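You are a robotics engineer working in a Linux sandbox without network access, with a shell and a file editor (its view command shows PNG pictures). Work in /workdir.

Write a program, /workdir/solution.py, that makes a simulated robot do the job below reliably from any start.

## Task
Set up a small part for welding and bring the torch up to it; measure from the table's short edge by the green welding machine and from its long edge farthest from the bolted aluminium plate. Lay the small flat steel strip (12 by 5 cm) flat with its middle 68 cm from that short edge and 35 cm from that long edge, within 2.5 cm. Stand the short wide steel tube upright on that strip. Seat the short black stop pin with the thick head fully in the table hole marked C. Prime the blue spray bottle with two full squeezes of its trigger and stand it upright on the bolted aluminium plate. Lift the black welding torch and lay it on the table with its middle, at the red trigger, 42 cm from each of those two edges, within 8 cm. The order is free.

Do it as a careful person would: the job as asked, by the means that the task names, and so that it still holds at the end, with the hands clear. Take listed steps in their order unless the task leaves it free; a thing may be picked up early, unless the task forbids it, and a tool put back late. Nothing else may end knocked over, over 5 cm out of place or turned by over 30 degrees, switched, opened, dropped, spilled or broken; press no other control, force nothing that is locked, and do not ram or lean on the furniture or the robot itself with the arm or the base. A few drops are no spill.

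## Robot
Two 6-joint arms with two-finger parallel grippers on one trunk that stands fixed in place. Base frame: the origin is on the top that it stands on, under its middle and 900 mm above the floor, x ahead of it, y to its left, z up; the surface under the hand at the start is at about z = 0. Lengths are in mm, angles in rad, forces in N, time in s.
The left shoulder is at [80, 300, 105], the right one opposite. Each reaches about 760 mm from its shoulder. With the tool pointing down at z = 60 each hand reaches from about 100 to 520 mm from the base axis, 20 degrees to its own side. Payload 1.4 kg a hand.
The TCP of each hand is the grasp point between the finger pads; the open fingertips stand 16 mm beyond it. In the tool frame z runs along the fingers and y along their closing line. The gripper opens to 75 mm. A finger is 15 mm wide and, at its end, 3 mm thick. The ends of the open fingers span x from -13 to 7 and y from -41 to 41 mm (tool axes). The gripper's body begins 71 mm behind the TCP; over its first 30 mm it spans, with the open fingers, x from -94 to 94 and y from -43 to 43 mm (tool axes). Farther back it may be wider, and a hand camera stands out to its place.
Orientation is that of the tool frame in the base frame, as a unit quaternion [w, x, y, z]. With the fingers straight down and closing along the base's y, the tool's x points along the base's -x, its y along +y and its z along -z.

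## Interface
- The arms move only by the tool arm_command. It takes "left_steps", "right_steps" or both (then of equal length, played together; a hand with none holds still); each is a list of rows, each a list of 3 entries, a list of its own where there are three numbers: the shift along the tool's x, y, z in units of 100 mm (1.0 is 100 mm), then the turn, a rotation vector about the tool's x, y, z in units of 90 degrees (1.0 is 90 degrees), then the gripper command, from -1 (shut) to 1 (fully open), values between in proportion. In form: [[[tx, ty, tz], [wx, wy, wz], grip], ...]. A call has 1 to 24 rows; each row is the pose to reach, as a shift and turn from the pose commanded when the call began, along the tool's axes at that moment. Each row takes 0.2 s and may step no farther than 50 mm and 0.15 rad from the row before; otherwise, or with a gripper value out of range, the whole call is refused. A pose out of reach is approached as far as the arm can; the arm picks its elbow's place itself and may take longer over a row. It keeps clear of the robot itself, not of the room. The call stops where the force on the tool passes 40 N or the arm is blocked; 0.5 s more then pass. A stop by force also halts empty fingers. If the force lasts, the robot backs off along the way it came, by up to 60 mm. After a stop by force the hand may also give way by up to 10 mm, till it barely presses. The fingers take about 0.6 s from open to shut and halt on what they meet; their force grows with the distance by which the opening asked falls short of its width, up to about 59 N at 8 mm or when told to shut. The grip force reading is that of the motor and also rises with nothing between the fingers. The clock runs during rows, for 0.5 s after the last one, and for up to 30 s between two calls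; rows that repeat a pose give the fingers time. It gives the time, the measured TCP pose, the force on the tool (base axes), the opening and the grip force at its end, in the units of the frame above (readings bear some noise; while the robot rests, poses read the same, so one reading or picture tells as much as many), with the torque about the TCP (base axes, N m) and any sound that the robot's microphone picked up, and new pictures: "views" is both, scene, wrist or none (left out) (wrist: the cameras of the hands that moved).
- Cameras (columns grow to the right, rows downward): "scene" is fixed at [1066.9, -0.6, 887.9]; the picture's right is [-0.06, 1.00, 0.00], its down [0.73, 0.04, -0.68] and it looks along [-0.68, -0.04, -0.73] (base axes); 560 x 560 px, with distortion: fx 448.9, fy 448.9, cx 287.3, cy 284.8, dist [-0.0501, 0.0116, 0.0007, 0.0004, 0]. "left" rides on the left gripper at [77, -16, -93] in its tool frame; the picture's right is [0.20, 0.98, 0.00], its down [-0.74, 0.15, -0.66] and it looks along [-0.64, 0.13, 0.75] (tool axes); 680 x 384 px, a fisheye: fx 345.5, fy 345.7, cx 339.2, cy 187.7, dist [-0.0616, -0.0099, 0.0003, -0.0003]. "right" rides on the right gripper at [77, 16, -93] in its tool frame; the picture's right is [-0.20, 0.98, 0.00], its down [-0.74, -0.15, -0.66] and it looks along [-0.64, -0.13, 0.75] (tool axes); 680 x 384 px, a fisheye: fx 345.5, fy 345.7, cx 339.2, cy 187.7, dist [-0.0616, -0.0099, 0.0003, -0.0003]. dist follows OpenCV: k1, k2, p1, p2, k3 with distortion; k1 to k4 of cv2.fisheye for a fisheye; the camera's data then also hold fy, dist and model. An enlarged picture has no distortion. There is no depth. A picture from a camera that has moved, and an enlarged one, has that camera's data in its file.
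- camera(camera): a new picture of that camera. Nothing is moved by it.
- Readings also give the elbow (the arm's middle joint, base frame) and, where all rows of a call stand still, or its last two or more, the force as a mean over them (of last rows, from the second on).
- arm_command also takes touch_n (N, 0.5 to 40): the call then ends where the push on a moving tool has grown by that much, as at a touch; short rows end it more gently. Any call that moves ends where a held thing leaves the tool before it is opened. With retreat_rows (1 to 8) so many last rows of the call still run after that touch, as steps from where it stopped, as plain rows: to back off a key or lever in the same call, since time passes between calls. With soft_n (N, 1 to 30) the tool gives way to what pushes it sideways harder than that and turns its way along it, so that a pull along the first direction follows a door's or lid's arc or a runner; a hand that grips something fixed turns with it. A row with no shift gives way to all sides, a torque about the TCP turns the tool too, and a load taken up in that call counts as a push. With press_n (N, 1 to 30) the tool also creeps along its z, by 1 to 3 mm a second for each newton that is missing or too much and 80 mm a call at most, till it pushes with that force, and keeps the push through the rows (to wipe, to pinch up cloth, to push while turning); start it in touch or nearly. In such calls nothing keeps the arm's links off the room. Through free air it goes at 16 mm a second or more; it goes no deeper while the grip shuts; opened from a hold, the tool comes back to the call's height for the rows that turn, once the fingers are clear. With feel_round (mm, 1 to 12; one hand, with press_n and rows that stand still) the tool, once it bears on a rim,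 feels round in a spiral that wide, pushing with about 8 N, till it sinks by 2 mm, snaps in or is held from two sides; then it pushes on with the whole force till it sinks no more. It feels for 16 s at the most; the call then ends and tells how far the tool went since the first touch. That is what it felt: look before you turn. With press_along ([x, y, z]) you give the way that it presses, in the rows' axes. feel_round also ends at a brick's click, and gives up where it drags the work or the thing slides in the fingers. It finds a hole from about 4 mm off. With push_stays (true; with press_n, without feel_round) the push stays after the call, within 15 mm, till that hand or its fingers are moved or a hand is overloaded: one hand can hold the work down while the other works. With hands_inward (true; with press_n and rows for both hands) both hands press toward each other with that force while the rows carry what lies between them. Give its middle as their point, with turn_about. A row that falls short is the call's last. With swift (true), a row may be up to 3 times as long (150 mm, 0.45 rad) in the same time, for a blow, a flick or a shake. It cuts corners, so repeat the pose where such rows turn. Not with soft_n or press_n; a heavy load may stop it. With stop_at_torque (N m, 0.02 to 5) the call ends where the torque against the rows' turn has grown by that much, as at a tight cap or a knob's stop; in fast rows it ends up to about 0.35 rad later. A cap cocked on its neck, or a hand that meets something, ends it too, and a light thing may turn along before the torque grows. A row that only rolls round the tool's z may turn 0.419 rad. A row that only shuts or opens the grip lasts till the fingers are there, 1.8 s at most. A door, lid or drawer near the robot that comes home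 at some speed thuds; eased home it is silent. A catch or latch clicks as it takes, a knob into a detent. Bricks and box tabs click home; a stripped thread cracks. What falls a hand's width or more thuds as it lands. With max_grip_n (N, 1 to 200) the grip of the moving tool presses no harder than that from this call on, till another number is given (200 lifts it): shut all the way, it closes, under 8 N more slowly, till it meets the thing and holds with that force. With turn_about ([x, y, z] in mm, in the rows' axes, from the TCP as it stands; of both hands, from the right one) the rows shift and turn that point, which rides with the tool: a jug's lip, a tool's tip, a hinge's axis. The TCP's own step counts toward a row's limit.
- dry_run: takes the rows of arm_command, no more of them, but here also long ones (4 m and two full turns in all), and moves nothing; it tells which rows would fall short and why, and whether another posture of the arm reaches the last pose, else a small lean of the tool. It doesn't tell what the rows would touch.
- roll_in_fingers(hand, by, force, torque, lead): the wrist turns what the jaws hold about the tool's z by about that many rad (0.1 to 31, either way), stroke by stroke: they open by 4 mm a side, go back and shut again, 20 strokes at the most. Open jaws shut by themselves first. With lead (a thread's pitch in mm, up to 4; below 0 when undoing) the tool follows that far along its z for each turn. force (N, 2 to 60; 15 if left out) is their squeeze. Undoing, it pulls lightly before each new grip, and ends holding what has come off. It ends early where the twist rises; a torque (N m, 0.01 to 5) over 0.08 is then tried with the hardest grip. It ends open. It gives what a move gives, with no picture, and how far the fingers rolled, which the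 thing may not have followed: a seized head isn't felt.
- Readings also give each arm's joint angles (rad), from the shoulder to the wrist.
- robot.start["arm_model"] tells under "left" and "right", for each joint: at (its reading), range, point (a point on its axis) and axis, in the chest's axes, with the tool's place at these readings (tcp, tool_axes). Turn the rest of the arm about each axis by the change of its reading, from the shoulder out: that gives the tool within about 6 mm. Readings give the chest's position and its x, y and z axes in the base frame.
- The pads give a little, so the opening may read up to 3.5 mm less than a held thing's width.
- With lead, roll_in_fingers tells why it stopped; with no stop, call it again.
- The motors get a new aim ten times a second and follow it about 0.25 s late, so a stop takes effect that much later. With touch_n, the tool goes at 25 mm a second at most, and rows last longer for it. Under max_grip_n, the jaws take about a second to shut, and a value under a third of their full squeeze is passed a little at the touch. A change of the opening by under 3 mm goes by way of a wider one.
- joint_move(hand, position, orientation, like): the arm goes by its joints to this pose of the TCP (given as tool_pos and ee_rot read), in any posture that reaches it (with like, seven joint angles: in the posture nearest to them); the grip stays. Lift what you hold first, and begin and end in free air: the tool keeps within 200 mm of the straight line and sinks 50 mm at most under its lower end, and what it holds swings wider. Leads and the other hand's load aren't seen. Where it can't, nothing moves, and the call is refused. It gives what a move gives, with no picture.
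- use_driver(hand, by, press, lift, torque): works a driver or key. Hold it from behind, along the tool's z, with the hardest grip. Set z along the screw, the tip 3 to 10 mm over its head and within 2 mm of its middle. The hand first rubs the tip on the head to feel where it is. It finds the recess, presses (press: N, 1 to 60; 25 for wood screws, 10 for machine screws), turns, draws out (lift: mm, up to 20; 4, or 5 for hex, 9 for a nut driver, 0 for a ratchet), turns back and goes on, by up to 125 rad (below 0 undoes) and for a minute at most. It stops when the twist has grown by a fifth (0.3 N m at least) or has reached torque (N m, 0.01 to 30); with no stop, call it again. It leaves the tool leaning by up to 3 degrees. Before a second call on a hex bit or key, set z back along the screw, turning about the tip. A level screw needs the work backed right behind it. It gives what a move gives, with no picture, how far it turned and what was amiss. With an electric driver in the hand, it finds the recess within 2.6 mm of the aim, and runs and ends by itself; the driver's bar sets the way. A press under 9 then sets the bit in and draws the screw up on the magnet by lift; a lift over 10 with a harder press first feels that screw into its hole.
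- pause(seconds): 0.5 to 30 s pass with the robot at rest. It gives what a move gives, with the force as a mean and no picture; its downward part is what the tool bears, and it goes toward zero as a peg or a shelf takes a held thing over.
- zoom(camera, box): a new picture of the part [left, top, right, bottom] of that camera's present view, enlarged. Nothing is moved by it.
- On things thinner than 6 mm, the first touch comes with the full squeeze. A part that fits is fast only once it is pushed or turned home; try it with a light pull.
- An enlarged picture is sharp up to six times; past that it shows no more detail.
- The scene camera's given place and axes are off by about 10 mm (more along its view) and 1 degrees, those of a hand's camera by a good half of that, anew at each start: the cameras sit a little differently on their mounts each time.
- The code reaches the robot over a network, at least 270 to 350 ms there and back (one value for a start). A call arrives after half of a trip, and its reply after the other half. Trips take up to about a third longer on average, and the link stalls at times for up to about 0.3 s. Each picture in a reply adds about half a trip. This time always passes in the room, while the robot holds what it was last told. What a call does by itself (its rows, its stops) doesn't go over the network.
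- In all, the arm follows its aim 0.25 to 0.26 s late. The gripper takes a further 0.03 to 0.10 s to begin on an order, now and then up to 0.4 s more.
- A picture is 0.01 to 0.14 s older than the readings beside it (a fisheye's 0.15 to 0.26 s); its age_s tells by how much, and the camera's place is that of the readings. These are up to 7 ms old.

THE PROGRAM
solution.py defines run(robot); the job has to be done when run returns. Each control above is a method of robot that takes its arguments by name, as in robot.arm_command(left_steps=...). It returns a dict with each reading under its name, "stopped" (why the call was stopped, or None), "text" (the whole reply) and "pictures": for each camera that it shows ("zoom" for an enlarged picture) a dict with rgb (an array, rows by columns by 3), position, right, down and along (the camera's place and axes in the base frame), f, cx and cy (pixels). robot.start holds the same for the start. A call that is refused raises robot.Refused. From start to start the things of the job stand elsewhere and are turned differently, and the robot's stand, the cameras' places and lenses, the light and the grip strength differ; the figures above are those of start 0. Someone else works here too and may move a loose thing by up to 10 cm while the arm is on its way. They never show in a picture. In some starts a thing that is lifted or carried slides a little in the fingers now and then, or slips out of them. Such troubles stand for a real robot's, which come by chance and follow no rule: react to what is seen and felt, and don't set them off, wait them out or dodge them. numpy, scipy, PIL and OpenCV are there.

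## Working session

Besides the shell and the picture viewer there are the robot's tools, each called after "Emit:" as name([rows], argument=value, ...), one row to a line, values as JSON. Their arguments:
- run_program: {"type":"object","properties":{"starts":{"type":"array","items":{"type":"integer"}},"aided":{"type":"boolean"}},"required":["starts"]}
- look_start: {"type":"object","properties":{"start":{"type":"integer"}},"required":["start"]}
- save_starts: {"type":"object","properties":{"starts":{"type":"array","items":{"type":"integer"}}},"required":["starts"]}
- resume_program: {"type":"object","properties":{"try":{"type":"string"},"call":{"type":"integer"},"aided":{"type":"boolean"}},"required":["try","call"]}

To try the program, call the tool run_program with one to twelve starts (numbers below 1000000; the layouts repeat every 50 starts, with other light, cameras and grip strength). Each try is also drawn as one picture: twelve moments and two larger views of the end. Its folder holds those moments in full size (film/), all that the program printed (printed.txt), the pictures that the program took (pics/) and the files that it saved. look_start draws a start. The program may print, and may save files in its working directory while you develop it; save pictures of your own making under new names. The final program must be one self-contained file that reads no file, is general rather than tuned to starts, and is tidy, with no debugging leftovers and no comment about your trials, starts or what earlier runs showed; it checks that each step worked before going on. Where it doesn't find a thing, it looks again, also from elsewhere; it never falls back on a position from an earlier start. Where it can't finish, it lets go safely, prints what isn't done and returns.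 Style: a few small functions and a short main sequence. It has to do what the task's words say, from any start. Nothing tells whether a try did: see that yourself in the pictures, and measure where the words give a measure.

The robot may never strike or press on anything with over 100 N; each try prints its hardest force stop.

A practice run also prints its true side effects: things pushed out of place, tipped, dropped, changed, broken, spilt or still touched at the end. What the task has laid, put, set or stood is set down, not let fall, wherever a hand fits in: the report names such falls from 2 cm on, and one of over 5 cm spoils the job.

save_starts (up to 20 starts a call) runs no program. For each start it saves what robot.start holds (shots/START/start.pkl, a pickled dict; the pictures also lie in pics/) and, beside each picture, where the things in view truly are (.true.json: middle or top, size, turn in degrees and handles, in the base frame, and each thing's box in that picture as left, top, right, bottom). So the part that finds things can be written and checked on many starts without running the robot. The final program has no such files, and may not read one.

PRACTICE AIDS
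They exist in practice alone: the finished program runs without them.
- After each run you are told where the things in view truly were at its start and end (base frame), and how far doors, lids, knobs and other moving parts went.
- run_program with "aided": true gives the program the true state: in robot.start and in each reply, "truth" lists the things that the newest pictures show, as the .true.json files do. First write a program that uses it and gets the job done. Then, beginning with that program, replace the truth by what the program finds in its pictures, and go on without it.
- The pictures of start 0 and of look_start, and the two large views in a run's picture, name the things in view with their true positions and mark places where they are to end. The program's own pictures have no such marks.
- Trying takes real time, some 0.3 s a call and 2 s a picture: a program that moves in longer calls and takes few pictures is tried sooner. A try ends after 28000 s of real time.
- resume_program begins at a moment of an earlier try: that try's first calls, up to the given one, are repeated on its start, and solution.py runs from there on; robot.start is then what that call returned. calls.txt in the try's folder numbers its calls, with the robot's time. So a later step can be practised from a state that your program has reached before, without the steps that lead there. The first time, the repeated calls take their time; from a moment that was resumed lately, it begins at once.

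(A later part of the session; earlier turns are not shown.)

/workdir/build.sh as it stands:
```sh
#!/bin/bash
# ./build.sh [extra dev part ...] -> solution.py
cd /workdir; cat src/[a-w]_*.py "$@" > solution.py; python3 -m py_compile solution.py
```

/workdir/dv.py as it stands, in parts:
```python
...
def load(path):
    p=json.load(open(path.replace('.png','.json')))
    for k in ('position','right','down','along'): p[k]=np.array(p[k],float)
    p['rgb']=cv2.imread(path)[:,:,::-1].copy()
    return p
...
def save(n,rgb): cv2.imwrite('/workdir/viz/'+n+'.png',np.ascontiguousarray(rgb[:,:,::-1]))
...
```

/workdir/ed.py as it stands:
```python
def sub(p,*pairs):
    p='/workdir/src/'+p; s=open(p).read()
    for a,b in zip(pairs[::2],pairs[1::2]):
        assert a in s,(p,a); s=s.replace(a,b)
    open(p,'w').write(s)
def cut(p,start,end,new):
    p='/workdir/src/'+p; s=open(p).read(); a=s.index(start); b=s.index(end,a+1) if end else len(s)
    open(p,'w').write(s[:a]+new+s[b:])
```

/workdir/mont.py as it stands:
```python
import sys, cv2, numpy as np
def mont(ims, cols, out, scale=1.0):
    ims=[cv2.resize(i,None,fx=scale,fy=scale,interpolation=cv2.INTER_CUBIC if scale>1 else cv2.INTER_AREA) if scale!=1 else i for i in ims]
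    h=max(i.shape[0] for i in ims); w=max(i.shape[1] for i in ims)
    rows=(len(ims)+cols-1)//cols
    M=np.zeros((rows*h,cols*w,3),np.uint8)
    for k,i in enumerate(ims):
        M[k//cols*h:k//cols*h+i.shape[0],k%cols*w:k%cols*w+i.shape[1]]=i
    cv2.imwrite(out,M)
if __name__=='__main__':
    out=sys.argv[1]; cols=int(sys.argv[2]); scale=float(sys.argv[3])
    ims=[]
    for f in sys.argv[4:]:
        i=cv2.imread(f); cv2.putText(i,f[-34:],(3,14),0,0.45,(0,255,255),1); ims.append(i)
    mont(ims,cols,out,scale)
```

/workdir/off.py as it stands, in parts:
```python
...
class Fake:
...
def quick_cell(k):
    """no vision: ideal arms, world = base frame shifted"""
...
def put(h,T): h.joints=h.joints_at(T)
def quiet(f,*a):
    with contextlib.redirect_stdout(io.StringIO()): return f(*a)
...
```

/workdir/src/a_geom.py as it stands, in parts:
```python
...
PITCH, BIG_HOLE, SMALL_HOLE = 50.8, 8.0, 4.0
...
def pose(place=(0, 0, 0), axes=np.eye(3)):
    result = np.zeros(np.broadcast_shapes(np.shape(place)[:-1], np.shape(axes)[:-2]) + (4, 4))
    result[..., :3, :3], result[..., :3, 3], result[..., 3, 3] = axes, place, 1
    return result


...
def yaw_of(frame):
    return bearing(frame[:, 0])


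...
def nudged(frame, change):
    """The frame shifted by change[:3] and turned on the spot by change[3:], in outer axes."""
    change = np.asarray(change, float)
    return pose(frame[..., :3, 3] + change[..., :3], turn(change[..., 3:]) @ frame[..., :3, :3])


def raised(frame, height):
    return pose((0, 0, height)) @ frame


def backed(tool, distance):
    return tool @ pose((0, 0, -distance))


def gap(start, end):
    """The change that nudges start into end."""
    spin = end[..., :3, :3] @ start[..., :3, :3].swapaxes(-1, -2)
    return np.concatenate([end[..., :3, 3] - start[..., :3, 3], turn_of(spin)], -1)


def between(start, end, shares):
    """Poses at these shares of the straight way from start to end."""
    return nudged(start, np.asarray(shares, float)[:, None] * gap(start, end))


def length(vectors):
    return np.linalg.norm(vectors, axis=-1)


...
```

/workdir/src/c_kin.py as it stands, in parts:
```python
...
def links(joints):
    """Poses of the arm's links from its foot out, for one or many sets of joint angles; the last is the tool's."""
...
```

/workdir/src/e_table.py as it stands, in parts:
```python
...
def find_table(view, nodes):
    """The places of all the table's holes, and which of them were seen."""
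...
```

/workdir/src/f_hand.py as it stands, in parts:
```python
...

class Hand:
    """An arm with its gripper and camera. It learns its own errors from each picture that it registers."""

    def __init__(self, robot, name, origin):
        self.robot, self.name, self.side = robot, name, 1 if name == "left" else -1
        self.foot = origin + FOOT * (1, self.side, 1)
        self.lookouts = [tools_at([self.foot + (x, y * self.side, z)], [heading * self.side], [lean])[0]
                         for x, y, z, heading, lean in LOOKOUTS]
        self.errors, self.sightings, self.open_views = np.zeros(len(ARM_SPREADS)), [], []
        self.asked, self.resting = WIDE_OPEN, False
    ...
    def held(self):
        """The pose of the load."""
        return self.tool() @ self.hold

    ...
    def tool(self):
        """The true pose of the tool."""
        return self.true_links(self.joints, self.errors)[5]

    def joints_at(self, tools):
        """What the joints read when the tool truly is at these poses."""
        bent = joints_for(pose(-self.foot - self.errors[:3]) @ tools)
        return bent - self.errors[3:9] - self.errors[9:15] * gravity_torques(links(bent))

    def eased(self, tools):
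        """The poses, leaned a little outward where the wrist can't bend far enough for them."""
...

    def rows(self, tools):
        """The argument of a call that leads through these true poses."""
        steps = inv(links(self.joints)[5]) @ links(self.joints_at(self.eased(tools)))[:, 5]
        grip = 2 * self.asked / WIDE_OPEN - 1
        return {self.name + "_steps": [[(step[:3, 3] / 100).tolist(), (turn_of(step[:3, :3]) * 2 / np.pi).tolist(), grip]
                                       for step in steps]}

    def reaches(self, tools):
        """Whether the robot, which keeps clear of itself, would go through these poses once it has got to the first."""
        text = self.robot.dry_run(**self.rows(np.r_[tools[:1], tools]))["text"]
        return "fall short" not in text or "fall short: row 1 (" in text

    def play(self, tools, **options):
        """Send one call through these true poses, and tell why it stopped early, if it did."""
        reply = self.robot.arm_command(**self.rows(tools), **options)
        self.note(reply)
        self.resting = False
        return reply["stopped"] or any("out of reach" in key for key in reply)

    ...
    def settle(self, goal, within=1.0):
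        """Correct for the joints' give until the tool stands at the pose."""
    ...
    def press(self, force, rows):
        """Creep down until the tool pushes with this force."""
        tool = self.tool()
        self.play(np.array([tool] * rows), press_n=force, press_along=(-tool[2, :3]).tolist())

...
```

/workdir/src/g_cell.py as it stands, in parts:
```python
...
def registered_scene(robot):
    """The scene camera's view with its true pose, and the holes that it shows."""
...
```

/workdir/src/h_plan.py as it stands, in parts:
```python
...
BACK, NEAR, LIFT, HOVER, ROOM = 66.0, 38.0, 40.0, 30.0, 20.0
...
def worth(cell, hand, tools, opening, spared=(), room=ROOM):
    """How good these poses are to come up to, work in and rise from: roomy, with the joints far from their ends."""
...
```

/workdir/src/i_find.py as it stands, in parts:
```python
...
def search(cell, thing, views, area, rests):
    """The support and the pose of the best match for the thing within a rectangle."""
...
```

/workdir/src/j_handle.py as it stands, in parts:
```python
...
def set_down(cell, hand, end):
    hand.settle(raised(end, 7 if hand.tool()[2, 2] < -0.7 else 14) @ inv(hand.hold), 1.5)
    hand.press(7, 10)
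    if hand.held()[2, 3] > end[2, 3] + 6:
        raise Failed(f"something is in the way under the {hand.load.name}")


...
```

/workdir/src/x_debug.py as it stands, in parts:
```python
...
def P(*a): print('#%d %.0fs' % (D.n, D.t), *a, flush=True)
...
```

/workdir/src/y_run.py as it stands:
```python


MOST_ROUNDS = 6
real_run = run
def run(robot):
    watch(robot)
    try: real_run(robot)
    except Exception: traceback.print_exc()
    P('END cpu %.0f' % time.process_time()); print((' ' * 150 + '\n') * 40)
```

View /workdir/runs/037_start32/film.png

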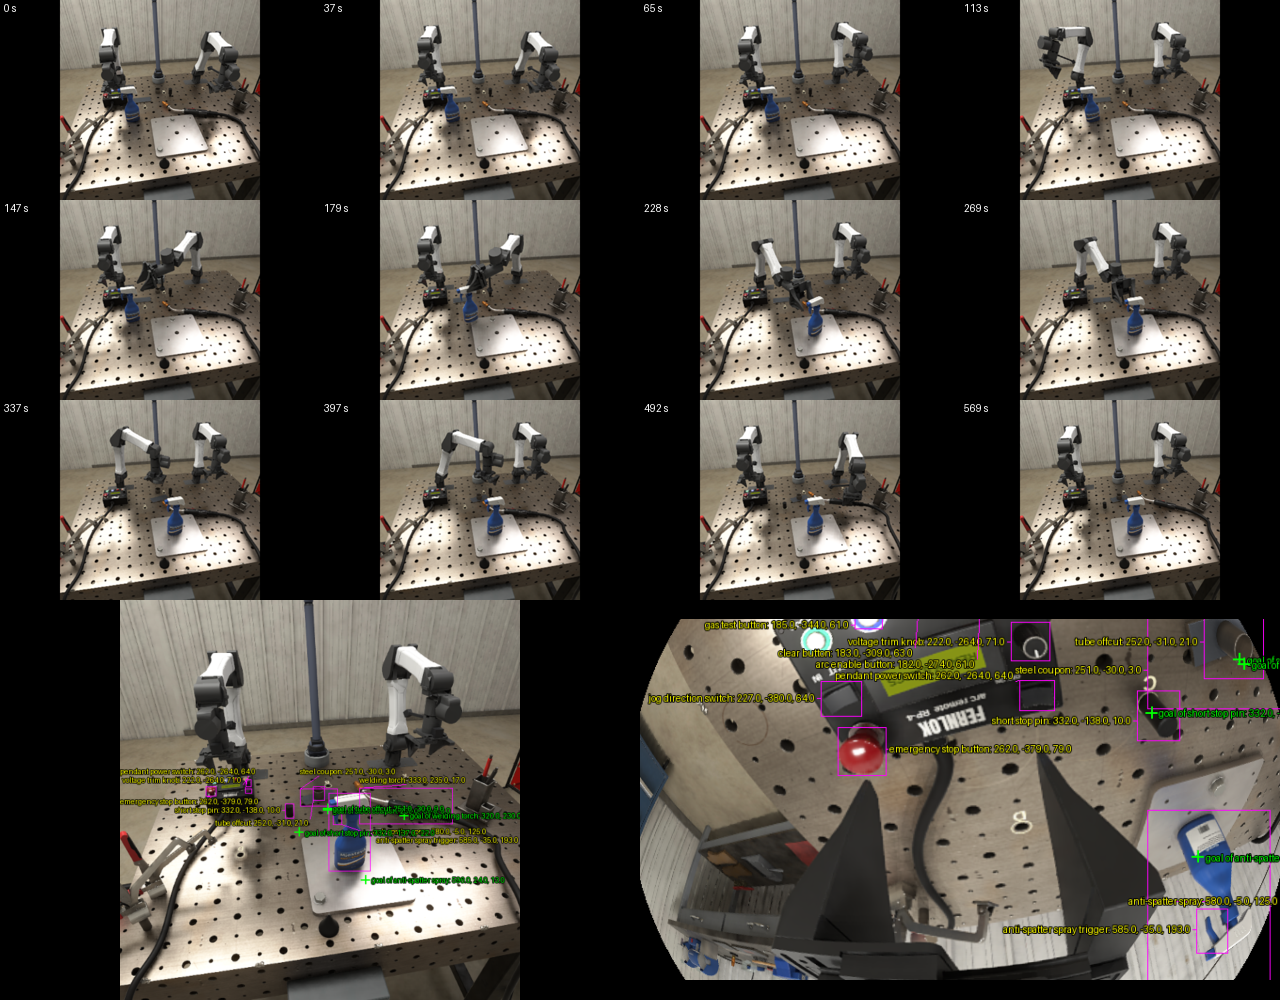

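```bash
cd /workdir && grep -v '^ *$' runs/038_start31/printed.txt | grep "^#" | grep -v "look_over'" | cut -c1-150 | sed -n 5,24p; cat > t_x.py <<'EOF'
from off import *
log=pickle.load(open('runs/038_start31/log.pkl','rb'))
e=[x for x in log if x['call']<=40][-1]
c=quick_cell(0); c.origin=e['origin']; G=e['G']; c.no_go.pose=G@pose((357,-10,0))
for n,t in c.things.items(): t.pose=e['things'][n]
for h in c.hands:
    s=e['hands'][h.name]; h.errors,h.joints,h.foot,h.mount=s['errors'],s['joints'],s['foot'],s['mount']
h=c.hands[0]; b=c.things['bottle']
np.set_printoptions(precision=2)
print(h.errors)
cands=[]
for g in b.grips:
    for t in g.tools:
        T=b.pose@g.skew@t; w=worth(c,h,T[None],g.opening)[0]
        if w>0: cands.append((w,T)); print(round(w),np.degrees(yaw_of(T[:,[1,0]])-np.pi/2).round(),np.arccos(-T[2,2]).round(2),h.joints_at(backed(T,BACK)))
put(h,h.lookouts[-1])
for w,T in cands:
    goal=backed(T,BACK)
    for rep in range(2):
        put(h,h.lookouts[-1])
        try: way=quiet(route,c,h,goal)
        except Failed: print('no way'); continue
        for stop in way:
            change=gap(h.tool(),stop); rows=int(1.6*max(length(change[:3]),300*length(change[3:]))/40)+1
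            shares=(1-np.cos(np.linspace(0,np.pi,rows+1)))/2; tools=between(h.tool(),stop,shares)
            J=h.joints_at(h.eased(tools)); A=links(J)[:,5]; st=length(gap(A[:-1],A[1:])[:,3:])
            if st.max()>.145: print(round(w),'steps',st,'\n lean',length(gap(tools,h.eased(tools))[:,3:]),'\n j4',J[:,3],'\n j5',J[:,4])
            put(h,h.eased(stop))
EOF
OMP_NUM_THREADS=1 python t_x.py | head -70
```

```text
#31 151s survey: plate [-0.2 -0.   0. ] yaw 0.0 tilt None C [-0. -0.  0.] welder 1 [-0. -0.  0.] cpu 132
#32 151s grip bottle right w 23 o 75 heading 80 lean 1.05 margin 7 end [572.4 -41.7  13. ] 30 worth 14
#32 151s route via 1
#56 212s survey: plate [-0.2 -0.   0. ] yaw 0.0 tilt None C [-0. -0.  0.] welder 1 [-0. -0.  0.] cpu 167
#57 212s grip bottle right w 23 o 75 heading 80 lean 1.05 margin 8 end [572.4 -41.7  13. ] 30 worth 14
#57 212s route via 1
#81 279s survey: plate [-0.2 -0.   0. ] yaw 0.0 tilt None C [-0. -0.  0.] welder 1 [-0. -0.  0.] cpu 203
#82 279s grip bottle right w 23 o 75 heading 80 lean 1.05 margin 8 end [572.4 -41.7  13. ] 30 worth 14
#82 279s route via 1
#106 346s survey: plate [-0.2 -0.   0. ] yaw 0.0 tilt None C [-0. -0.  0.] welder 1 [-0. -0.  0.] cpu 240
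#107 346s grip bottle right w 23 o 75 heading 80 lean 1.05 margin 8 end [572.4 -41.7  13. ] 30 worth 14
#107 346s route via 1
#111 363s ['locate'] bottle found 0.61 [-0.6  0.6  0.5] yaw 0.5 tilt 0 
#115 370s ['locate'] bottle found 0.66 [-0.3  0.4  0.5] yaw -0.5 tilt 0 
#118 377s ['locate'] bottle found 0.71 [1.4 2.1 0.5] yaw -0.1 tilt 0 
#120 383s shut 23.9
#123 385s held bottle 23.9 0.75 [ 0.1 -0.5 -0.3] yaw 0.5 tilt 3 est tilt 2.8 tcp [ -2.5  -0.6 208.5]
#123 385s route via 1
#127 406s held bottle 23.9 0.76 [ 0.4 -0.4 -0.9] yaw 0.4 tilt 1 est tilt 0.4 tcp [ -2.5  -0.5 208.6]
#130 414s pressed 7 [581.9 -35.8  11.6] [3.3, 1.4, 1.6]
[-7.1  -8.84 -0.93  0.   -0.01  0.    0.01  0.   -0.   -0.    0.    0.    0.   -0.    0.    0.01  0.03 -0.02 -0.   -0.   -0.  ]
5 40.0 0.75 [-0.46  0.08  1.28  1.42 -0.68 -1.03]
6 40.0 0.9 [-0.55  0.    1.46  1.3  -0.84 -1.08]
5 40.0 1.05 [-0.64 -0.06  1.62  1.19 -1.01 -1.12]
5 40.0 1.2 [-0.71 -0.09  1.77  1.08 -1.17 -1.16]
3 40.0 1.35 [-0.77 -0.12  1.91  0.93 -1.33 -1.15]
6 48.0 0.75 [-0.48  0.19  1.14  1.58 -0.72 -1.23]
6 48.0 0.9 [-0.57  0.14  1.29  1.5  -0.88 -1.31]
7 48.0 1.05 [-0.65  0.11  1.42  1.46 -1.05 -1.41]
5 48.0 1.2 [-0.72  0.12  1.53  1.46 -1.2  -1.54]
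3 48.0 1.35 [-0.78  0.17  1.6   1.56 -1.35 -1.77]
6 56.0 0.75 [-0.49  0.32  0.96  1.76 -0.75 -1.43]
6 56.0 0.9 [-0.58  0.29  1.1   1.73 -0.9  -1.54]
8 56.0 1.05 [-0.65  0.29  1.21  1.75 -1.05 -1.69]
3 -68.0 0.75 [0.21 0.27 1.04 1.66 0.73 1.34]
1 -68.0 0.9 [0.3  0.22 1.19 1.61 0.89 1.43]
2 -68.0 1.05 [0.38 0.21 1.31 1.6  1.05 1.55]
6 steps [0.03 0.07 0.12 0.15 0.12 0.08 0.04] 
 lean [0.   0.   0.01 0.05 0.11 0.15 0.18 0.19] 
 j4 [1.48 1.48 1.49 1.48 1.46 1.47 1.49 1.48] 
 j5 [-0.55 -0.56 -0.59 -0.64 -0.68 -0.72 -0.74 -0.75]
6 steps [0.02 0.05 0.08 0.1  0.12 0.12 0.12 0.15 0.12 0.06 0.03] 
 lean [0.   0.   0.   0.   0.   0.   0.   0.01 0.09 0.15 0.17 0.19] 
 j4 [1.35 1.35 1.35 1.35 1.36 1.39 1.44 1.49 1.47 1.46 1.49 1.48] 
 j5 [-0.37 -0.38 -0.42 -0.48 -0.55 -0.63 -0.71 -0.78 -0.83 -0.87 -0.89 -0.9 ]
6 steps [0.02 0.06 0.09 0.11 0.13 0.13 0.12 0.15 0.07 0.04] 
 lean [0.   0.   0.   0.   0.   0.   0.   0.03 0.13 0.16 0.19] 
 j4 [1.21 1.21 1.22 1.24 1.27 1.33 1.42 1.49 1.46 1.49 1.48] 
 j5 [-0.29 -0.31 -0.36 -0.44 -0.54 -0.64 -0.73 -0.81 -0.86 -0.89 -0.9 ]
8 steps [0.02 0.07 0.1  0.13 0.16 0.15 0.1  0.04] 
 lean [0.   0.   0.   0.   0.01 0.08 0.15 0.2  0.22] 
 j4 [1.43 1.43 1.44 1.46 1.49 1.49 1.48 1.49 1.48] 
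 j5 [-0.64 -0.66 -0.7  -0.78 -0.86 -0.93 -1.   -1.03 -1.05]
8 steps [0.02 0.06 0.1  0.12 0.12 0.14 0.15 0.09 0.04] 
 lean [0.   0.   0.   0.   0.   0.   0.04 0.14 0.19 0.22] 
 j4 [1.34 1.35 1.35 1.36 1.39 1.45 1.49 1.47 1.49 1.48] 
 j5 [-0.5  -0.52 -0.57 -0.65 -0.75 -0.85 -0.94 -1.   -1.04 -1.05]
```

```bash
cd /workdir && cat > t_margins.py <<'EOF'
import glob,re,sys,collections,numpy as np
np.set_printoptions(precision=3,suppress=True,linewidth=200)
S=collections.defaultdict(list)
for f in sorted(glob.glob('runs/*/printed.txt')):
    n=int(f.split('/')[1][:3])
    if n<int(sys.argv[1]) or n==27: continue
    L=[l for l in open(f) if l.strip()]; w=None; run=f.split('/')[1]
    for i,l in enumerate(L):
        if m:=re.search(r'grip (\w+) \w+ w ([\d.]+)',l): w=(m[1],float(m[2]))
        if m:=re.search(r'shut ([\d.]+)',l):
            if 'squeeze' in L[i+1]: S['trigger'].append((float(m[1]),run))
            elif 'held' in L[i+1]: S['shut %s %s'%w].append((float(m[1])-w[1],run))
        if m:=re.search(r"\['(locate|look_over)'\] (\w+) (found|LOST) ([\d.]+)",l): S[f'support {m[1]} {m[2]}'].append((float(m[4]),run))
        if m:=re.search(r'pressed (15|6) \[(.*?)\]',l): S['pressed '+m[1]].append((float(m[2].split()[2]),run))
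        if m:=re.search(r'green ([\d.]+)',l): S['green '+('2nd' if any('green' in k for k in L[max(i-3,0):i]) else '1st')].append((float(m[1]),run))
for k,v in sorted(S.items()):
    v.sort(); a=np.array([x for x,_ in v]); print(k,len(a),'low',a[:4],'med',np.median(a).round(3),'high',a[-4:],v[0][1],v[-1][1])
EOF
python t_margins.py 23
```

```text
green 1st 50 low [0. 0. 0. 0.] med 0.0 high [0. 0. 0. 0.] 023_start17 036_start706
green 2nd 50 low [0.008 0.009 0.009 0.009] med 0.016 high [0.029 0.029 0.029 0.031] 025_start11 026_start26
pressed 15 45 low [-26.2 -25.2 -24.8 -24.7] med -23.9 high [-22.8 -22.2 -21.7 -21.6] 028_start575 028_start673
pressed 6 49 low [-16.8 -16.1 -12.1 -11.6] med -9.1 high [-2.8 -1.3 -0.7 -0.3] 028_start673 036_start1202
shut bottle 23.0 50 low [0.4 0.5 0.5 0.6] med 0.85 high [1.  1.  1.1 1.2] 038_start31 038_start32
shut bottle 30.5 6 low [-2.  -1.  -0.9  0. ] med -0.45 high [-0.9  0.   0.3  1.4] 028_start575 038_start30
shut pin 24.6 48 low [-0.9 -0.9 -0.8 -0.8] med -0.6 high [-0.3 -0.3 -0.2 -0.1] 036_start1168 028_start312
shut strip 50.0 51 low [-0.7 -0.7 -0.6 -0.6] med -0.4 high [-0.2 -0.2  0.   0. ] 026_start29 026_start20
shut torch 33.0 45 low [0.9 1.  1.  1. ] med 1.3 high [1.4 1.4 1.5 1.5] 028_start416 036_start1117
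shut tube 38.0 49 low [-3.9 -3.7 -3.6 -2.4] med -1.2 high [-0.9 -0.9 -0.9 -0.8] 026_start20 026_start123
support locate bottle 182 low [0.1  0.11 0.45 0.47] med 0.66 high [0.77 0.77 0.79 0.79] 023_start17 036_start1107
support locate pin 197 low [0.68 0.68 0.68 0.69] med 0.77 high [0.83 0.83 0.84 0.84] 026_start20 036_start1107
support locate strip 205 low [0.78 0.8  0.8  0.8 ] med 0.86 high [0.9  0.9  0.91 0.91] 036_start1061 026_start29
support locate torch 180 low [0.52 0.52 0.55 0.56] med 0.66 high [0.73 0.74 0.74 0.75] 026_start27 028_start575
support locate tube 198 low [0.5  0.56 0.56 0.57] med 0.67 high [0.78 0.78 0.79 0.79] 038_start30 028_start673
support look_over bottle 360 low [0.59 0.59 0.6  0.6 ] med 0.7 high [0.81 0.82 0.83 0.84] 026_start21 036_start1061
support look_over pendant 354 low [0.48 0.49 0.5  0.5 ] med 0.6 high [0.72 0.73 0.75 0.76] 025_start8 028_start205
support look_over pin 142 low [0.65 0.67 0.67 0.68] med 0.77 high [0.83 0.83 0.83 0.83] 025_start9 036_start1107
support look_over strip 142 low [0.7  0.73 0.77 0.78] med 0.85 high [0.9  0.9  0.9  0.91] 036_start1055 036_start1122
support look_over torch 142 low [0.55 0.55 0.55 0.56] med 0.61 high [0.67 0.68 0.68 0.69] 025_start75 028_start416
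support look_over tube 142 low [0.58 0.59 0.6  0.6 ] med 0.68 high [0.75 0.75 0.76 0.77] 036_start1055 026_start123
trigger 90 low [48.9 49.5 49.5 49.6] med 52.4 high [52.9 52.9 52.9 52.9] 028_start416 038_start30
```

Emit:
save_starts(starts=[30,31,32,33,34,35,36,37,38,39])

```text
shots/30: start.pkl, pics/000_scene.true.json, pics/000_right.true.json, pics/000_left.true.json
shots/31: start.pkl, pics/000_scene.true.json, pics/000_right.true.json, pics/000_left.true.json
shots/32: start.pkl, pics/000_scene.true.json, pics/000_right.true.json, pics/000_left.true.json
shots/33: start.pkl, pics/000_scene.true.json, pics/000_right.true.json, pics/000_left.true.json
shots/34: start.pkl, pics/000_scene.true.json, pics/000_right.true.json, pics/000_left.true.json
shots/35: start.pkl, pics/000_scene.true.json, pics/000_right.true.json, pics/000_left.true.json
shots/36: start.pkl, pics/000_scene.true.json, pics/000_right.true.json, pics/000_left.true.json
shots/37: start.pkl, pics/000_scene.true.json, pics/000_right.true.json, pics/000_left.true.json
shots/38: start.pkl, pics/000_scene.true.json, pics/000_right.true.json, pics/000_left.true.json
shots/39: start.pkl, pics/000_scene.true.json, pics/000_right.true.json, pics/000_left.true.json
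```

```bash
cd /workdir && python - <<'EOF'
from ed import *
sub('f_hand.py',
'''class Hand:
    """An arm''','''def paced(steps):
    """The steps of a call, each held back to what a row may go beyond the one before."""
    kept = [np.eye(4)]
    for step in steps:
        change = gap(kept[-1], step)
        kept.append(nudged(kept[-1], change / max(1, length(change[:3]) / 48, length(change[3:]) / 0.145)))
    return kept[1:]


class Hand:
    """An arm''',
'''    def rows(self, tools):
        """The argument of a call that leads through these true poses."""
        steps = inv(links(self.joints)[5]) @ links(self.joints_at(self.eased(tools)))[:, 5]
''','''    def steps(self, tools):
        """What to command, from the pose that is read now, to go through these true poses."""
        return inv(links(self.joints)[5]) @ links(self.joints_at(self.eased(tools)))[:, 5]

    def rows(self, steps):
''',
'''self.robot.dry_run(**self.rows(np.r_[tools[:1], tools]))''','''self.robot.dry_run(**self.rows(self.steps(np.r_[tools[:1], tools])))''',
'''self.robot.arm_command(**self.rows(tools), **options)''','''self.robot.arm_command(**self.rows(paced(self.steps(tools))), **options)''')
sub('j_handle.py',
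'''    hand.settle(raised(end, 7 if hand.tool()[2, 2] < -0.7 else 14) @ inv(hand.hold), 1.5)
    hand.press(7, 10)
    if hand.held()[2, 3] > end[2, 3] + 6:
''','''    """Lower the load until it bears. A leaning hand sees few holes and knows its height less well, so it starts higher."""
    height = 7 if hand.tool()[2, 2] < -0.85 else 15
    hand.settle(raised(end, height) @ inv(hand.hold), 1.5)
    hand.press(7, 11)
    if hand.held()[2, 3] > end[2, 3] + height - 1:
''')
EOF
cat > t_orig.py <<'EOF'
from off import *
import os
out=[]
for k in sorted(int(k) for k in os.listdir('shots'))[int(sys.argv[1])::2]:
    r=Fake(k); T={t['name']:t for t in r.start['truth']}; P=T['aluminium adapter plate']; dy=(P.get('top') or P['centre'])[1]+26
    v,nodes=registered_scene(r); holes,seen=find_table(v,nodes)
    true_origin=np.r_[holes[0,0,:2]-(-74.6,574.6+dy-23*PITCH),0]
    out.append([k,*(gap(v.told,v.pose)[:3]-true_origin),*v.pose[:3,2]])
np.save(f'/tmp/orig{sys.argv[1]}.npy',out)
EOF
export OMP_NUM_THREADS=1; timeout 570 python t_orig.py 0 & timeout 570 python t_orig.py 1; wait; ls /tmp/orig*
```

```text
/tmp/orig0.npy
/tmp/orig1.npy
```

```bash
cd /workdir && python - <<'EOF'
import numpy as np
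np.set_printoptions(precision=1,suppress=True,linewidth=200)
A=np.r_[np.load('/tmp/orig0.npy'),np.load('/tmp/orig1.npy')]; e,a=A[:,1:4],A[:,4:]
al=(e*a).sum(1); print(len(A),'along',al.mean(),al.std(),'across',(e-al[:,None]*a).std()*1.5**.5, 'mean',e.mean(0))
for c in (0,.1,.25,.5,1,1e9):
    r=e-a*(e[:,2]*a[:,2]/(c+a[:,2]**2))[:,None]; s=abs(r[:,:2]).sum(1); print(c,r[:,:2].std(0),np.sort(s)[-6:])
print(A[A[:,0]==30])
EOF
```

```text
180 along 0.35825577742584663 10.867542565756272 across 5.622014545379865 mean [-0.1 -1.2 -0.5]
0 [7.7 6.2] [23.8 23.9 24.  24.2 26.8 35.7]
0.1 [7.2 6.1] [21.2 22.  22.4 24.2 24.8 37. ]
0.25 [7. 6.] [21.  21.2 21.6 21.6 27.  38.1]
0.5 [7.1 6. ] [20.9 21.2 22.  22.1 28.9 39.1]
1 [7.4 6. ] [21.8 22.6 22.6 23.1 30.7 40. ]
1000000000.0 [8.4 6.3] [24.1 26.4 26.9 30.9 33.8 41.5]
[[30.  34.5  7.1  4.2 -0.8 -0.  -0.6]]
```

```bash
cd /workdir && ./build.sh && cp solution.py old/solution_final_v2.py && ./build.sh src/x_debug.py src/y_run.py && python -c "import solution"
```

```text
(no output)
```

Emit:
run_program(starts=[38,31,2030,2132,2233,2334,2435,2536,2637,2738,2839,2931], aided=true)

```text
start 38: the program ran to its end; ended at 457 s after 271 calls; force stops 0; side effects: none; picture: runs/040_start38/film.png
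truly, at the start (base frame, mm): welding torch middle [404.0, 138.0, 17.0], turned 118.0 degrees; welding table top [300.0, 40.0, 0.0], turned -90.0 degrees; short stop pin middle [230.0, 50.0, 32.0], turned -90.0 degrees; fixture hole marked C top [332.0, -137.0, -22.0], turned -90.0 degrees; steel coupon middle [350.0, -146.0, 3.0], turned 0.0 degrees; tube offcut middle [202.0, -70.0, 15.0], turned 0.0 degrees; anti-spatter spray middle [431.0, -225.0, 112.0], turned -100.0 degrees; anti-spatter spray trigger middle [437.0, -194.0, 180.0], turned to -0.0 degrees (shut 0.0, open 20.0); aluminium adapter plate top [596.0, 24.0, 13.0], turned -90.0 degrees; pendant power switch middle [262.0, -264.0, 64.0], turned to 12.0 degrees (shut -12.0, open 12.0); emergency stop button middle [262.0, -379.0, 79.0], slid to 0.0 (shut 0.0, open 5.0); voltage trim knob middle [222.0, -264.0, 71.0], turned to -0.0 degrees (shut -90.0, open 90.0); control pendant middle [231.0, -325.0, 33.0], turned -88.0 degrees; jog direction switch middle [227.0, -380.0, 64.0], turned to -12.0 degrees (shut -12.0, open 12.0); clear button middle [183.0, -309.0, 63.0], slid to -0.0 (shut 0.0, open 2.0); arc enable button middle [182.0, -274.0, 61.0], slid to -0.0 (shut 0.0, open 2.0)
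truly, at the end (base frame, mm): welding torch middle [323.0, 235.0, 17.0], turned 96.0 degrees; welding table top [300.0, 40.0, 0.0], turned -90.0 degrees; short stop pin middle [332.0, -137.0, 10.0], turned -90.0 degrees; fixture hole marked C top [332.0, -137.0, -22.0], turned -90.0 degrees; steel coupon middle [250.0, -29.0, 3.0], turned 15.0 degrees; tube offcut middle [250.0, -30.0, 21.0], turned -4.0 degrees; anti-spatter spray middle [581.0, 17.0, 125.0], turned -143.0 degrees; anti-spatter spray trigger middle [605.0, 35.0, 193.0], turned to -0.0 degrees (shut 0.0, open 20.0); aluminium adapter plate top [596.0, 24.0, 13.0], turned -90.0 degrees; emergency stop button middle [262.0, -379.0, 79.0], slid to 0.0 (shut 0.0, open 5.0); clear button middle [183.0, -309.0, 63.0], slid to -0.0 (shut 0.0, open 2.0); gas test button middle [185.0, -344.0, 61.0], slid to -0.0 (shut 0.0, open 2.0); voltage trim knob middle [222.0, -264.0, 71.0], turned to -0.0 degrees (shut -90.0, open 90.0); jog direction switch middle [227.0, -380.0, 64.0], turned to -12.0 degrees (shut -12.0, open 12.0); wire jog button middle [186.0, -379.0, 61.0], slid to -0.0 (shut 0.0, open 2.0); arc enable button middle [182.0, -274.0, 61.0], slid to -0.0 (shut 0.0, open 2.0)
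truly, parts that move: anti-spatter spray trigger turns from 0 (shut) to 20 (open) degrees: -0 at the start, -0 to 20 on the way, -0 at the end; pendant power switch turns from -12 (shut) to 12 (open) degrees: 12 at the start, 12 to 12 on the way, 12 at the end; emergency stop button slides from 0 (shut) to 5 (open) mm: 0 at the start, 0 to 0 on the way, 0 at the end; voltage trim knob turns from -90 (shut) to 90 (open) degrees: -0 at the start, -0 to -0 on the way, -0 at the end; jog direction switch turns from -12 (shut) to 12 (open) degrees: -12 at the start, -12 to -12 on the way, -12 at the end; clear button slides from 0 (shut) to 2 (open) mm: -0 at the start, -0 to -0 on the way, -0 at the end; arc enable button slides from 0 (shut) to 2 (open) mm: -0 at the start, -0 to -0 on the way, -0 at the end; gas test button slides from 0 (shut) to 2 (open) mm: -0 at the start, -0 to -0 on the way, -0 at the end

start 31: the program ran to its end; ended at 462 s after 263 calls; force stops 0; side effects: none; picture: runs/040_start31/film.png
truly, at the start (base frame, mm): welding torch middle [404.0, 88.0, 17.0], turned 118.0 degrees; welding table top [300.0, -10.0, 0.0], turned -90.0 degrees; short stop pin middle [230.0, 0.0, 32.0], turned -90.0 degrees; fixture hole marked C top [332.0, -187.0, -22.0], turned -90.0 degrees; steel coupon middle [389.0, -183.0, 3.0], turned 0.0 degrees; tube offcut middle [180.0, -160.0, 15.0], turned -90.0 degrees; anti-spatter spray middle [424.0, -338.0, 112.0], turned -102.0 degrees; anti-spatter spray trigger middle [430.0, -308.0, 180.0], turned to -0.0 degrees (shut 0.0, open 20.0); aluminium adapter plate top [596.0, -26.0, 13.0], turned -90.0 degrees; pliers handle middle [420.0, 422.0, 125.0], turned to 0.1 degrees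 (shut 0.0, open 24.0); welding pliers middle [390.0, 430.0, 107.0], turned -13.0 degrees; pendant power switch middle [262.0, -314.0, 64.0], turned to 12.0 degrees (shut -12.0, open 12.0); steel tool stand middle [403.0, 441.0, 59.0], turned -58.0 degrees; voltage trim knob middle [222.0, -314.0, 71.0], turned to -0.0 degrees (shut -90.0, open 90.0); torch nozzle middle [337.0, -53.0, 17.0], turned 118.0 degrees; low bench clamp pad middle [509.0, -399.0, 88.0], turned to -0.0 degrees (shut -25.0, open 35.0)
truly, at the end (base frame, mm): welding torch middle [322.0, 184.0, 17.0], turned 95.0 degrees; welding table top [300.0, -10.0, 0.0], turned -90.0 degrees; short stop pin middle [332.0, -188.0, 10.0], turned -90.0 degrees; fixture hole marked C top [332.0, -187.0, -22.0], turned -90.0 degrees; steel coupon middle [249.0, -81.0, 3.0], turned 15.0 degrees; tube offcut middle [249.0, -81.0, 21.0], turned -90.0 degrees; anti-spatter spray middle [588.0, -31.0, 125.0], turned -147.0 degrees; anti-spatter spray trigger middle [613.0, -14.0, 193.0], turned to -0.0 degrees (shut 0.0, open 20.0); aluminium adapter plate top [596.0, -26.0, 13.0], turned -90.0 degrees; voltage trim knob middle [222.0, -314.0, 71.0], turned to -0.0 degrees (shut -90.0, open 90.0); pendant power switch middle [262.0, -314.0, 64.0], turned to 12.0 degrees (shut -12.0, open 12.0); arc enable button middle [182.0, -324.0, 61.0], slid to -0.0 (shut 0.0, open 2.0); clear button middle [183.0, -359.0, 63.0], slid to -0.0 (shut 0.0, open 2.0); gas test button middle [185.0, -394.0, 61.0], slid to -0.0 (shut 0.0, open 2.0); control pendant middle [231.0, -375.0, 33.0], turned -88.0 degrees; emergency stop button middle [262.0, -429.0, 79.0], slid to 0.0 (shut 0.0, open 5.0)
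truly, parts that move: anti-spatter spray trigger turns from 0 (shut) to 20 (open) degrees: -0 at the start, -0 to 20 on the way, -0 at the end; pliers handle turns from 0 (shut) to 24 (open) degrees: 0.1 at the start, 0.1 to 0.1 on the way, 0.1 at the end; pendant power switch turns from -12 (shut) to 12 (open) degrees: 12 at the start, 12 to 12 on the way, 12 at the end; voltage trim knob turns from -90 (shut) to 90 (open) degrees: -0 at the start, -0 to -0 on the way, -0 at the end; low bench clamp pad turns from -25 (shut) to 35 (open) degrees: -0 at the start, -0 to -0 on the way, -0 at the end; emergency stop button slides from 0 (shut) to 5 (open) mm: 0 at the start, 0 to 0 on the way, 0 at the end; jog direction switch turns from -12 (shut) to 12 (open) degrees: -12 at the start, -12 to -12 on the way, -12 at the end; arc enable button slides from 0 (shut) to 2 (open) mm: -0 at the start, -0 to -0 on the way, -0 at the end

start 2030: the program ran to its end; ended at 494 s after 270 calls; force stops 0; side effects: none; picture: runs/040_start2030/film.png
truly, at the start (base frame, mm): welding torch middle [404.0, 138.0, 17.0], turned 118.0 degrees; welding table top [300.0, 40.0, 0.0], turned -90.0 degrees; short stop pin middle [230.0, 50.0, 32.0], turned -90.0 degrees; fixture hole marked C top [332.0, -137.0, -22.0], turned -90.0 degrees; steel coupon middle [319.0, -109.0, 3.0], turned 0.0 degrees; tube offcut middle [198.0, -213.0, 15.0], turned 2.0 degrees; anti-spatter spray middle [442.0, -209.0, 112.0], turned -45.0 degrees; anti-spatter spray trigger middle [420.0, -187.0, 180.0], turned to -0.0 degrees (shut 0.0, open 20.0); aluminium adapter plate top [596.0, 24.0, 13.0], turned -90.0 degrees; pendant power switch middle [262.0, -264.0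, 64.0], turned to 12.0 degrees (shut -12.0, open 12.0); emergency stop button middle [262.0, -379.0, 79.0], slid to 0.0 (shut 0.0, open 5.0); voltage trim knob middle [222.0, -264.0, 71.0], turned to -0.0 degrees (shut -90.0, open 90.0); control pendant middle [231.0, -325.0, 33.0], turned -88.0 degrees; jog direction switch middle [227.0, -380.0, 64.0], turned to -12.0 degrees (shut -12.0, open 12.0); clear button middle [183.0, -309.0, 63.0], slid to -0.0 (shut 0.0, open 2.0); arc enable button middle [182.0, -274.0, 61.0], slid to -0.0 (shut 0.0, open 2.0)
truly, at the end (base frame, mm): welding torch middle [322.0, 235.0, 17.0], turned 96.0 degrees; welding table top [300.0, 40.0, 0.0], turned -90.0 degrees; short stop pin middle [332.0, -138.0, 10.0], turned -90.0 degrees; fixture hole marked C top [332.0, -137.0, -22.0], turned -90.0 degrees; steel coupon middle [249.0, -30.0, 3.0], turned 15.0 degrees; tube offcut middle [250.0, -30.0, 21.0], turned 1.0 degrees; anti-spatter spray middle [565.0, 16.0, 125.0], turned -33.0 degrees; anti-spatter spray trigger middle [539.0, 32.0, 193.0], turned to -0.0 degrees (shut 0.0, open 20.0); aluminium adapter plate top [596.0, 24.0, 13.0], turned -90.0 degrees; voltage trim knob middle [222.0, -264.0, 71.0], turned to -0.0 degrees (shut -90.0, open 90.0); emergency stop button middle [262.0, -379.0, 79.0], slid to 0.0 (shut 0.0, open 5.0); clear button middle [183.0, -309.0, 63.0], slid to -0.0 (shut 0.0, open 2.0); gas test button middle [185.0, -344.0, 61.0], slid to -0.0 (shut 0.0, open 2.0); pendant power switch middle [262.0, -264.0, 64.0], turned to 12.0 degrees (shut -12.0, open 12.0); jog direction switch middle [227.0, -380.0, 64.0], turned to -12.0 degrees (shut -12.0, open 12.0); arc enable button middle [182.0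, -274.0, 61.0], slid to -0.0 (shut 0.0, open 2.0)
truly, parts that move: anti-spatter spray trigger turns from 0 (shut) to 20 (open) degrees: -0 at the start, -0 to 20 on the way, -0 at the end; pendant power switch turns from -12 (shut) to 12 (open) degrees: 12 at the start, 12 to 12 on the way, 12 at the end; emergency stop button slides from 0 (shut) to 5 (open) mm: 0 at the start, 0 to 0 on the way, 0 at the end; voltage trim knob turns from -90 (shut) to 90 (open) degrees: -0 at the start, -0 to -0 on the way, -0 at the end; jog direction switch turns from -12 (shut) to 12 (open) degrees: -12 at the start, -12 to -12 on the way, -12 at the end; clear button slides from 0 (shut) to 2 (open) mm: -0 at the start, -0 to -0 on the way, -0 at the end; arc enable button slides from 0 (shut) to 2 (open) mm: -0 at the start, -0 to -0 on the way, -0 at the end; gas test button slides from 0 (shut) to 2 (open) mm: -0 at the start, -0 to -0 on the way, -0 at the end

start 2132: the program ran to its end; ended at 431 s after 248 calls; force stops 0; side effects: none; picture: runs/040_start2132/film.png
truly, at the start (base frame, mm): welding torch middle [404.0, 138.0, 17.0], turned 118.0 degrees; welding table top [300.0, 40.0, 0.0], turned -90.0 degrees; short stop pin middle [230.0, 50.0, 32.0], turned -90.0 degrees; fixture hole marked C top [332.0, -137.0, -22.0], turned -90.0 degrees; steel coupon middle [247.0, -151.0, 3.0], turned 0.0 degrees; tube offcut middle [165.0, -29.0, 15.0], turned -1.0 degrees; anti-spatter spray middle [430.0, -223.0, 112.0], turned 98.0 degrees; anti-spatter spray trigger middle [435.0, -254.0, 180.0], turned to -0.0 degrees (shut 0.0, open 20.0); aluminium adapter plate top [596.0, 24.0, 13.0], turned -90.0 degrees; pendant power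 switch middle [262.0, -264.0, 64.0], turned to 12.0 degrees (shut -12.0, open 12.0); emergency stop button middle [262.0, -379.0, 79.0], slid to 0.0 (shut 0.0, open 5.0); voltage trim knob middle [222.0, -264.0, 71.0], turned to -0.0 degrees (shut -90.0, open 90.0); control pendant middle [231.0, -325.0, 33.0], turned -88.0 degrees; jog direction switch middle [227.0, -380.0, 64.0], turned to -12.0 degrees (shut -12.0, open 12.0); clear button middle [183.0, -309.0, 63.0], slid to -0.0 (shut 0.0, open 2.0); arc enable button middle [182.0, -274.0, 61.0], slid to -0.0 (shut 0.0, open 2.0)
truly, at the end (base frame, mm): welding torch middle [322.0, 235.0, 17.0], turned 96.0 degrees; welding table top [300.0, 40.0, 0.0], turned -90.0 degrees; short stop pin middle [332.0, -138.0, 10.0], turned -90.0 degrees; fixture hole marked C top [332.0, -137.0, -22.0], turned -90.0 degrees; steel coupon middle [248.0, -31.0, 3.0], turned 15.0 degrees; tube offcut middle [248.0, -33.0, 21.0], turned 5.0 degrees; anti-spatter spray middle [590.0, -9.0, 125.0], turned 108.0 degrees; anti-spatter spray trigger middle [600.0, -38.0, 193.0], turned to -0.0 degrees (shut 0.0, open 20.0); aluminium adapter plate top [596.0, 24.0, 13.0], turned -90.0 degrees; voltage trim knob middle [222.0, -264.0, 71.0], turned to -0.0 degrees (shut -90.0, open 90.0); pendant power switch middle [262.0, -264.0, 64.0], turned to 12.0 degrees (shut -12.0, open 12.0); clear button middle [183.0, -309.0, 63.0], slid to -0.0 (shut 0.0, open 2.0); arc enable button middle [182.0, -274.0, 61.0], slid to -0.0 (shut 0.0, open 2.0); emergency stop button middle [262.0, -379.0, 79.0], slid to 0.0 (shut 0.0, open 5.0); gas test button middle [185.0, -344.0, 61.0], slid to -0.0 (shut 0.0, open 2.0); jog direction switch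 middle [227.0, -380.0, 64.0], turned to -12.0 degrees (shut -12.0, open 12.0)
truly, parts that move: anti-spatter spray trigger turns from 0 (shut) to 20 (open) degrees: -0 at the start, -0 to 20 on the way, -0 at the end; pendant power switch turns from -12 (shut) to 12 (open) degrees: 12 at the start, 12 to 12 on the way, 12 at the end; emergency stop button slides from 0 (shut) to 5 (open) mm: 0 at the start, 0 to 0 on the way, 0 at the end; voltage trim knob turns from -90 (shut) to 90 (open) degrees: -0 at the start, -0 to -0 on the way, -0 at the end; jog direction switch turns from -12 (shut) to 12 (open) degrees: -12 at the start, -12 to -12 on the way, -12 at the end; clear button slides from 0 (shut) to 2 (open) mm: -0 at the start, -0 to -0 on the way, -0 at the end; arc enable button slides from 0 (shut) to 2 (open) mm: -0 at the start, -0 to -0 on the way, -0 at the end; gas test button slides from 0 (shut) to 2 (open) mm: -0 at the start, -0 to -0 on the way, -0 at the end

start 2233: the program ran to its end; ended at 465 s after 259 calls; force stops 0; side effects: none; picture: runs/040_start2233/film.png
truly, at the start (base frame, mm): welding torch middle [404.0, 38.0, 17.0], turned 118.0 degrees; welding table top [300.0, -60.0, 0.0], turned -90.0 degrees; short stop pin middle [230.0, -50.0, 32.0], turned -90.0 degrees; fixture hole marked C top [332.0, -237.0, -22.0], turned -90.0 degrees; steel coupon middle [283.0, -231.0, 3.0], turned 0.0 degrees; tube offcut middle [180.0, -210.0, 15.0], turned -90.0 degrees; anti-spatter spray middle [367.0, -344.0, 112.0], turned -74.0 degrees; anti-spatter spray trigger middle [358.0, -314.0, 180.0], turned to -0.0 degrees (shut 0.0, open 20.0); aluminium adapter plate top [596.0, -76.0, 13.0],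 turned -90.0 degrees; pliers handle middle [420.0, 372.0, 125.0], turned to 0.1 degrees (shut 0.0, open 24.0); welding pliers middle [390.0, 380.0, 107.0], turned -13.0 degrees; steel tool stand middle [403.0, 391.0, 59.0], turned -58.0 degrees; pendant power switch middle [262.0, -364.0, 64.0], turned to 12.0 degrees (shut -12.0, open 12.0); low bench clamp pad middle [509.0, -449.0, 88.0], turned to -0.0 degrees (shut -25.0, open 35.0); voltage trim knob middle [222.0, -364.0, 71.0], turned to -0.0 degrees (shut -90.0, open 90.0); emergency stop button middle [262.0, -479.0, 79.0], slid to 0.0 (shut 0.0, open 5.0)
truly, at the end (base frame, mm): welding torch middle [322.0, 134.0, 17.0], turned 96.0 degrees; welding table top [300.0, -60.0, 0.0], turned -90.0 degrees; short stop pin middle [332.0, -237.0, 10.0], turned -90.0 degrees; fixture hole marked C top [332.0, -237.0, -22.0], turned -90.0 degrees; steel coupon middle [250.0, -130.0, 3.0], turned 15.0 degrees; tube offcut middle [250.0, -130.0, 21.0], turned -90.0 degrees; anti-spatter spray middle [559.0, -92.0, 125.0], turned 11.0 degrees; anti-spatter spray trigger middle [529.0, -98.0, 193.0], turned to -0.0 degrees (shut 0.0, open 20.0); aluminium adapter plate top [596.0, -76.0, 13.0], turned -90.0 degrees; voltage trim knob middle [222.0, -364.0, 71.0], turned to -0.0 degrees (shut -90.0, open 90.0); pendant power switch middle [262.0, -364.0, 64.0], turned to 12.0 degrees (shut -12.0, open 12.0); arc enable button middle [182.0, -374.0, 61.0], slid to -0.0 (shut 0.0, open 2.0); clear button middle [183.0, -409.0, 63.0], slid to -0.0 (shut 0.0, open 2.0); gas test button middle [185.0, -444.0, 61.0], slid to -0.0 (shut 0.0, open 2.0); control pendant middle [231.0, -425.0, 33.0], turned -88.0 degrees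; welding pliers middle [390.0, 380.0, 107.0], turned -13.0 degrees
truly, parts that move: anti-spatter spray trigger turns from 0 (shut) to 20 (open) degrees: -0 at the start, -0 to 20 on the way, -0 at the end; pliers handle turns from 0 (shut) to 24 (open) degrees: 0.1 at the start, 0.1 to 0.1 on the way, 0.1 at the end; pendant power switch turns from -12 (shut) to 12 (open) degrees: 12 at the start, 12 to 12 on the way, 12 at the end; low bench clamp pad turns from -25 (shut) to 35 (open) degrees: -0 at the start, -0 to -0 on the way, -0 at the end; voltage trim knob turns from -90 (shut) to 90 (open) degrees: -0 at the start, -0 to -0 on the way, -0 at the end; emergency stop button slides from 0 (shut) to 5 (open) mm: 0 at the start, 0 to 0 on the way, 0 at the end; torch trigger turns from 0 (shut) to 9 (open) degrees: -0 at the start, -0 to -0 on the way, -0 at the end; arc enable button slides from 0 (shut) to 2 (open) mm: -0 at the start, -0 to -0 on the way, -0 at the end

start 2334: the program ran to its end; ended at 471 s after 263 calls; force stops 0; side effects: none; picture: runs/040_start2334/film.png
truly, at the start (base frame, mm): welding torch middle [404.0, 38.0, 17.0], turned 118.0 degrees; welding table top [300.0, -60.0, 0.0], turned -90.0 degrees; short stop pin middle [230.0, -50.0, 32.0], turned -90.0 degrees; fixture hole marked C top [332.0, -237.0, -22.0], turned -90.0 degrees; steel coupon middle [285.0, -236.0, 3.0], turned 0.0 degrees; tube offcut middle [222.0, -199.0, 15.0], turned -91.0 degrees; anti-spatter spray middle [413.0, -227.0, 112.0], turned -97.0 degrees; anti-spatter spray trigger middle [417.0, -196.0, 180.0], turned to -0.0 degrees (shut 0.0, open 20.0); aluminium adapter plate top [596.0, -76.0, 13.0], turned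 -90.0 degrees; pliers handle middle [420.0, 372.0, 125.0], turned to 0.1 degrees (shut 0.0, open 24.0); welding pliers middle [390.0, 380.0, 107.0], turned -13.0 degrees; pendant power switch middle [262.0, -364.0, 64.0], turned to 12.0 degrees (shut -12.0, open 12.0); low bench clamp pad middle [509.0, -449.0, 88.0], turned to -0.0 degrees (shut -25.0, open 35.0); emergency stop button middle [262.0, -479.0, 79.0], slid to 0.0 (shut 0.0, open 5.0); steel tool stand middle [403.0, 391.0, 59.0], turned -58.0 degrees; voltage trim knob middle [222.0, -364.0, 71.0], turned to -0.0 degrees (shut -90.0, open 90.0)
truly, at the end (base frame, mm): welding torch middle [322.0, 134.0, 17.0], turned 96.0 degrees; welding table top [300.0, -60.0, 0.0], turned -90.0 degrees; short stop pin middle [332.0, -238.0, 10.0], turned -90.0 degrees; fixture hole marked C top [332.0, -237.0, -22.0], turned -90.0 degrees; steel coupon middle [250.0, -130.0, 3.0], turned 61.0 degrees; tube offcut middle [250.0, -131.0, 21.0], turned -98.0 degrees; anti-spatter spray middle [573.0, -79.0, 125.0], turned -94.0 degrees; anti-spatter spray trigger middle [576.0, -49.0, 193.0], turned to -0.0 degrees (shut 0.0, open 20.0); aluminium adapter plate top [596.0, -76.0, 13.0], turned -90.0 degrees; voltage trim knob middle [222.0, -364.0, 71.0], turned to -0.0 degrees (shut -90.0, open 90.0); pendant power switch middle [262.0, -364.0, 64.0], turned to 12.0 degrees (shut -12.0, open 12.0); arc enable button middle [182.0, -374.0, 61.0], slid to -0.0 (shut 0.0, open 2.0); clear button middle [183.0, -409.0, 63.0], slid to -0.0 (shut 0.0, open 2.0); gas test button middle [185.0, -444.0, 61.0], slid to -0.0 (shut 0.0, open 2.0); control pendant middle [231.0, -425.0, 33.0], turned -88.0 degrees; emergency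 stop button middle [262.0, -479.0, 79.0], slid to 0.0 (shut 0.0, open 5.0)
truly, parts that move: anti-spatter spray trigger turns from 0 (shut) to 20 (open) degrees: -0 at the start, -0 to 20 on the way, -0 at the end; pliers handle turns from 0 (shut) to 24 (open) degrees: 0.1 at the start, 0.1 to 0.1 on the way, 0.1 at the end; pendant power switch turns from -12 (shut) to 12 (open) degrees: 12 at the start, 12 to 12 on the way, 12 at the end; low bench clamp pad turns from -25 (shut) to 35 (open) degrees: -0 at the start, -0 to -0 on the way, -0 at the end; emergency stop button slides from 0 (shut) to 5 (open) mm: 0 at the start, 0 to 0 on the way, 0 at the end; voltage trim knob turns from -90 (shut) to 90 (open) degrees: -0 at the start, -0 to -0 on the way, -0 at the end; jog direction switch turns from -12 (shut) to 12 (open) degrees: -12 at the start, -12 to -12 on the way, -12 at the end; arc enable button slides from 0 (shut) to 2 (open) mm: -0 at the start, -0 to -0 on the way, -0 at the end

start 2435: the program ran to its end; ended at 460 s after 263 calls; force stops 0; side effects: none; picture: runs/040_start2435/film.png
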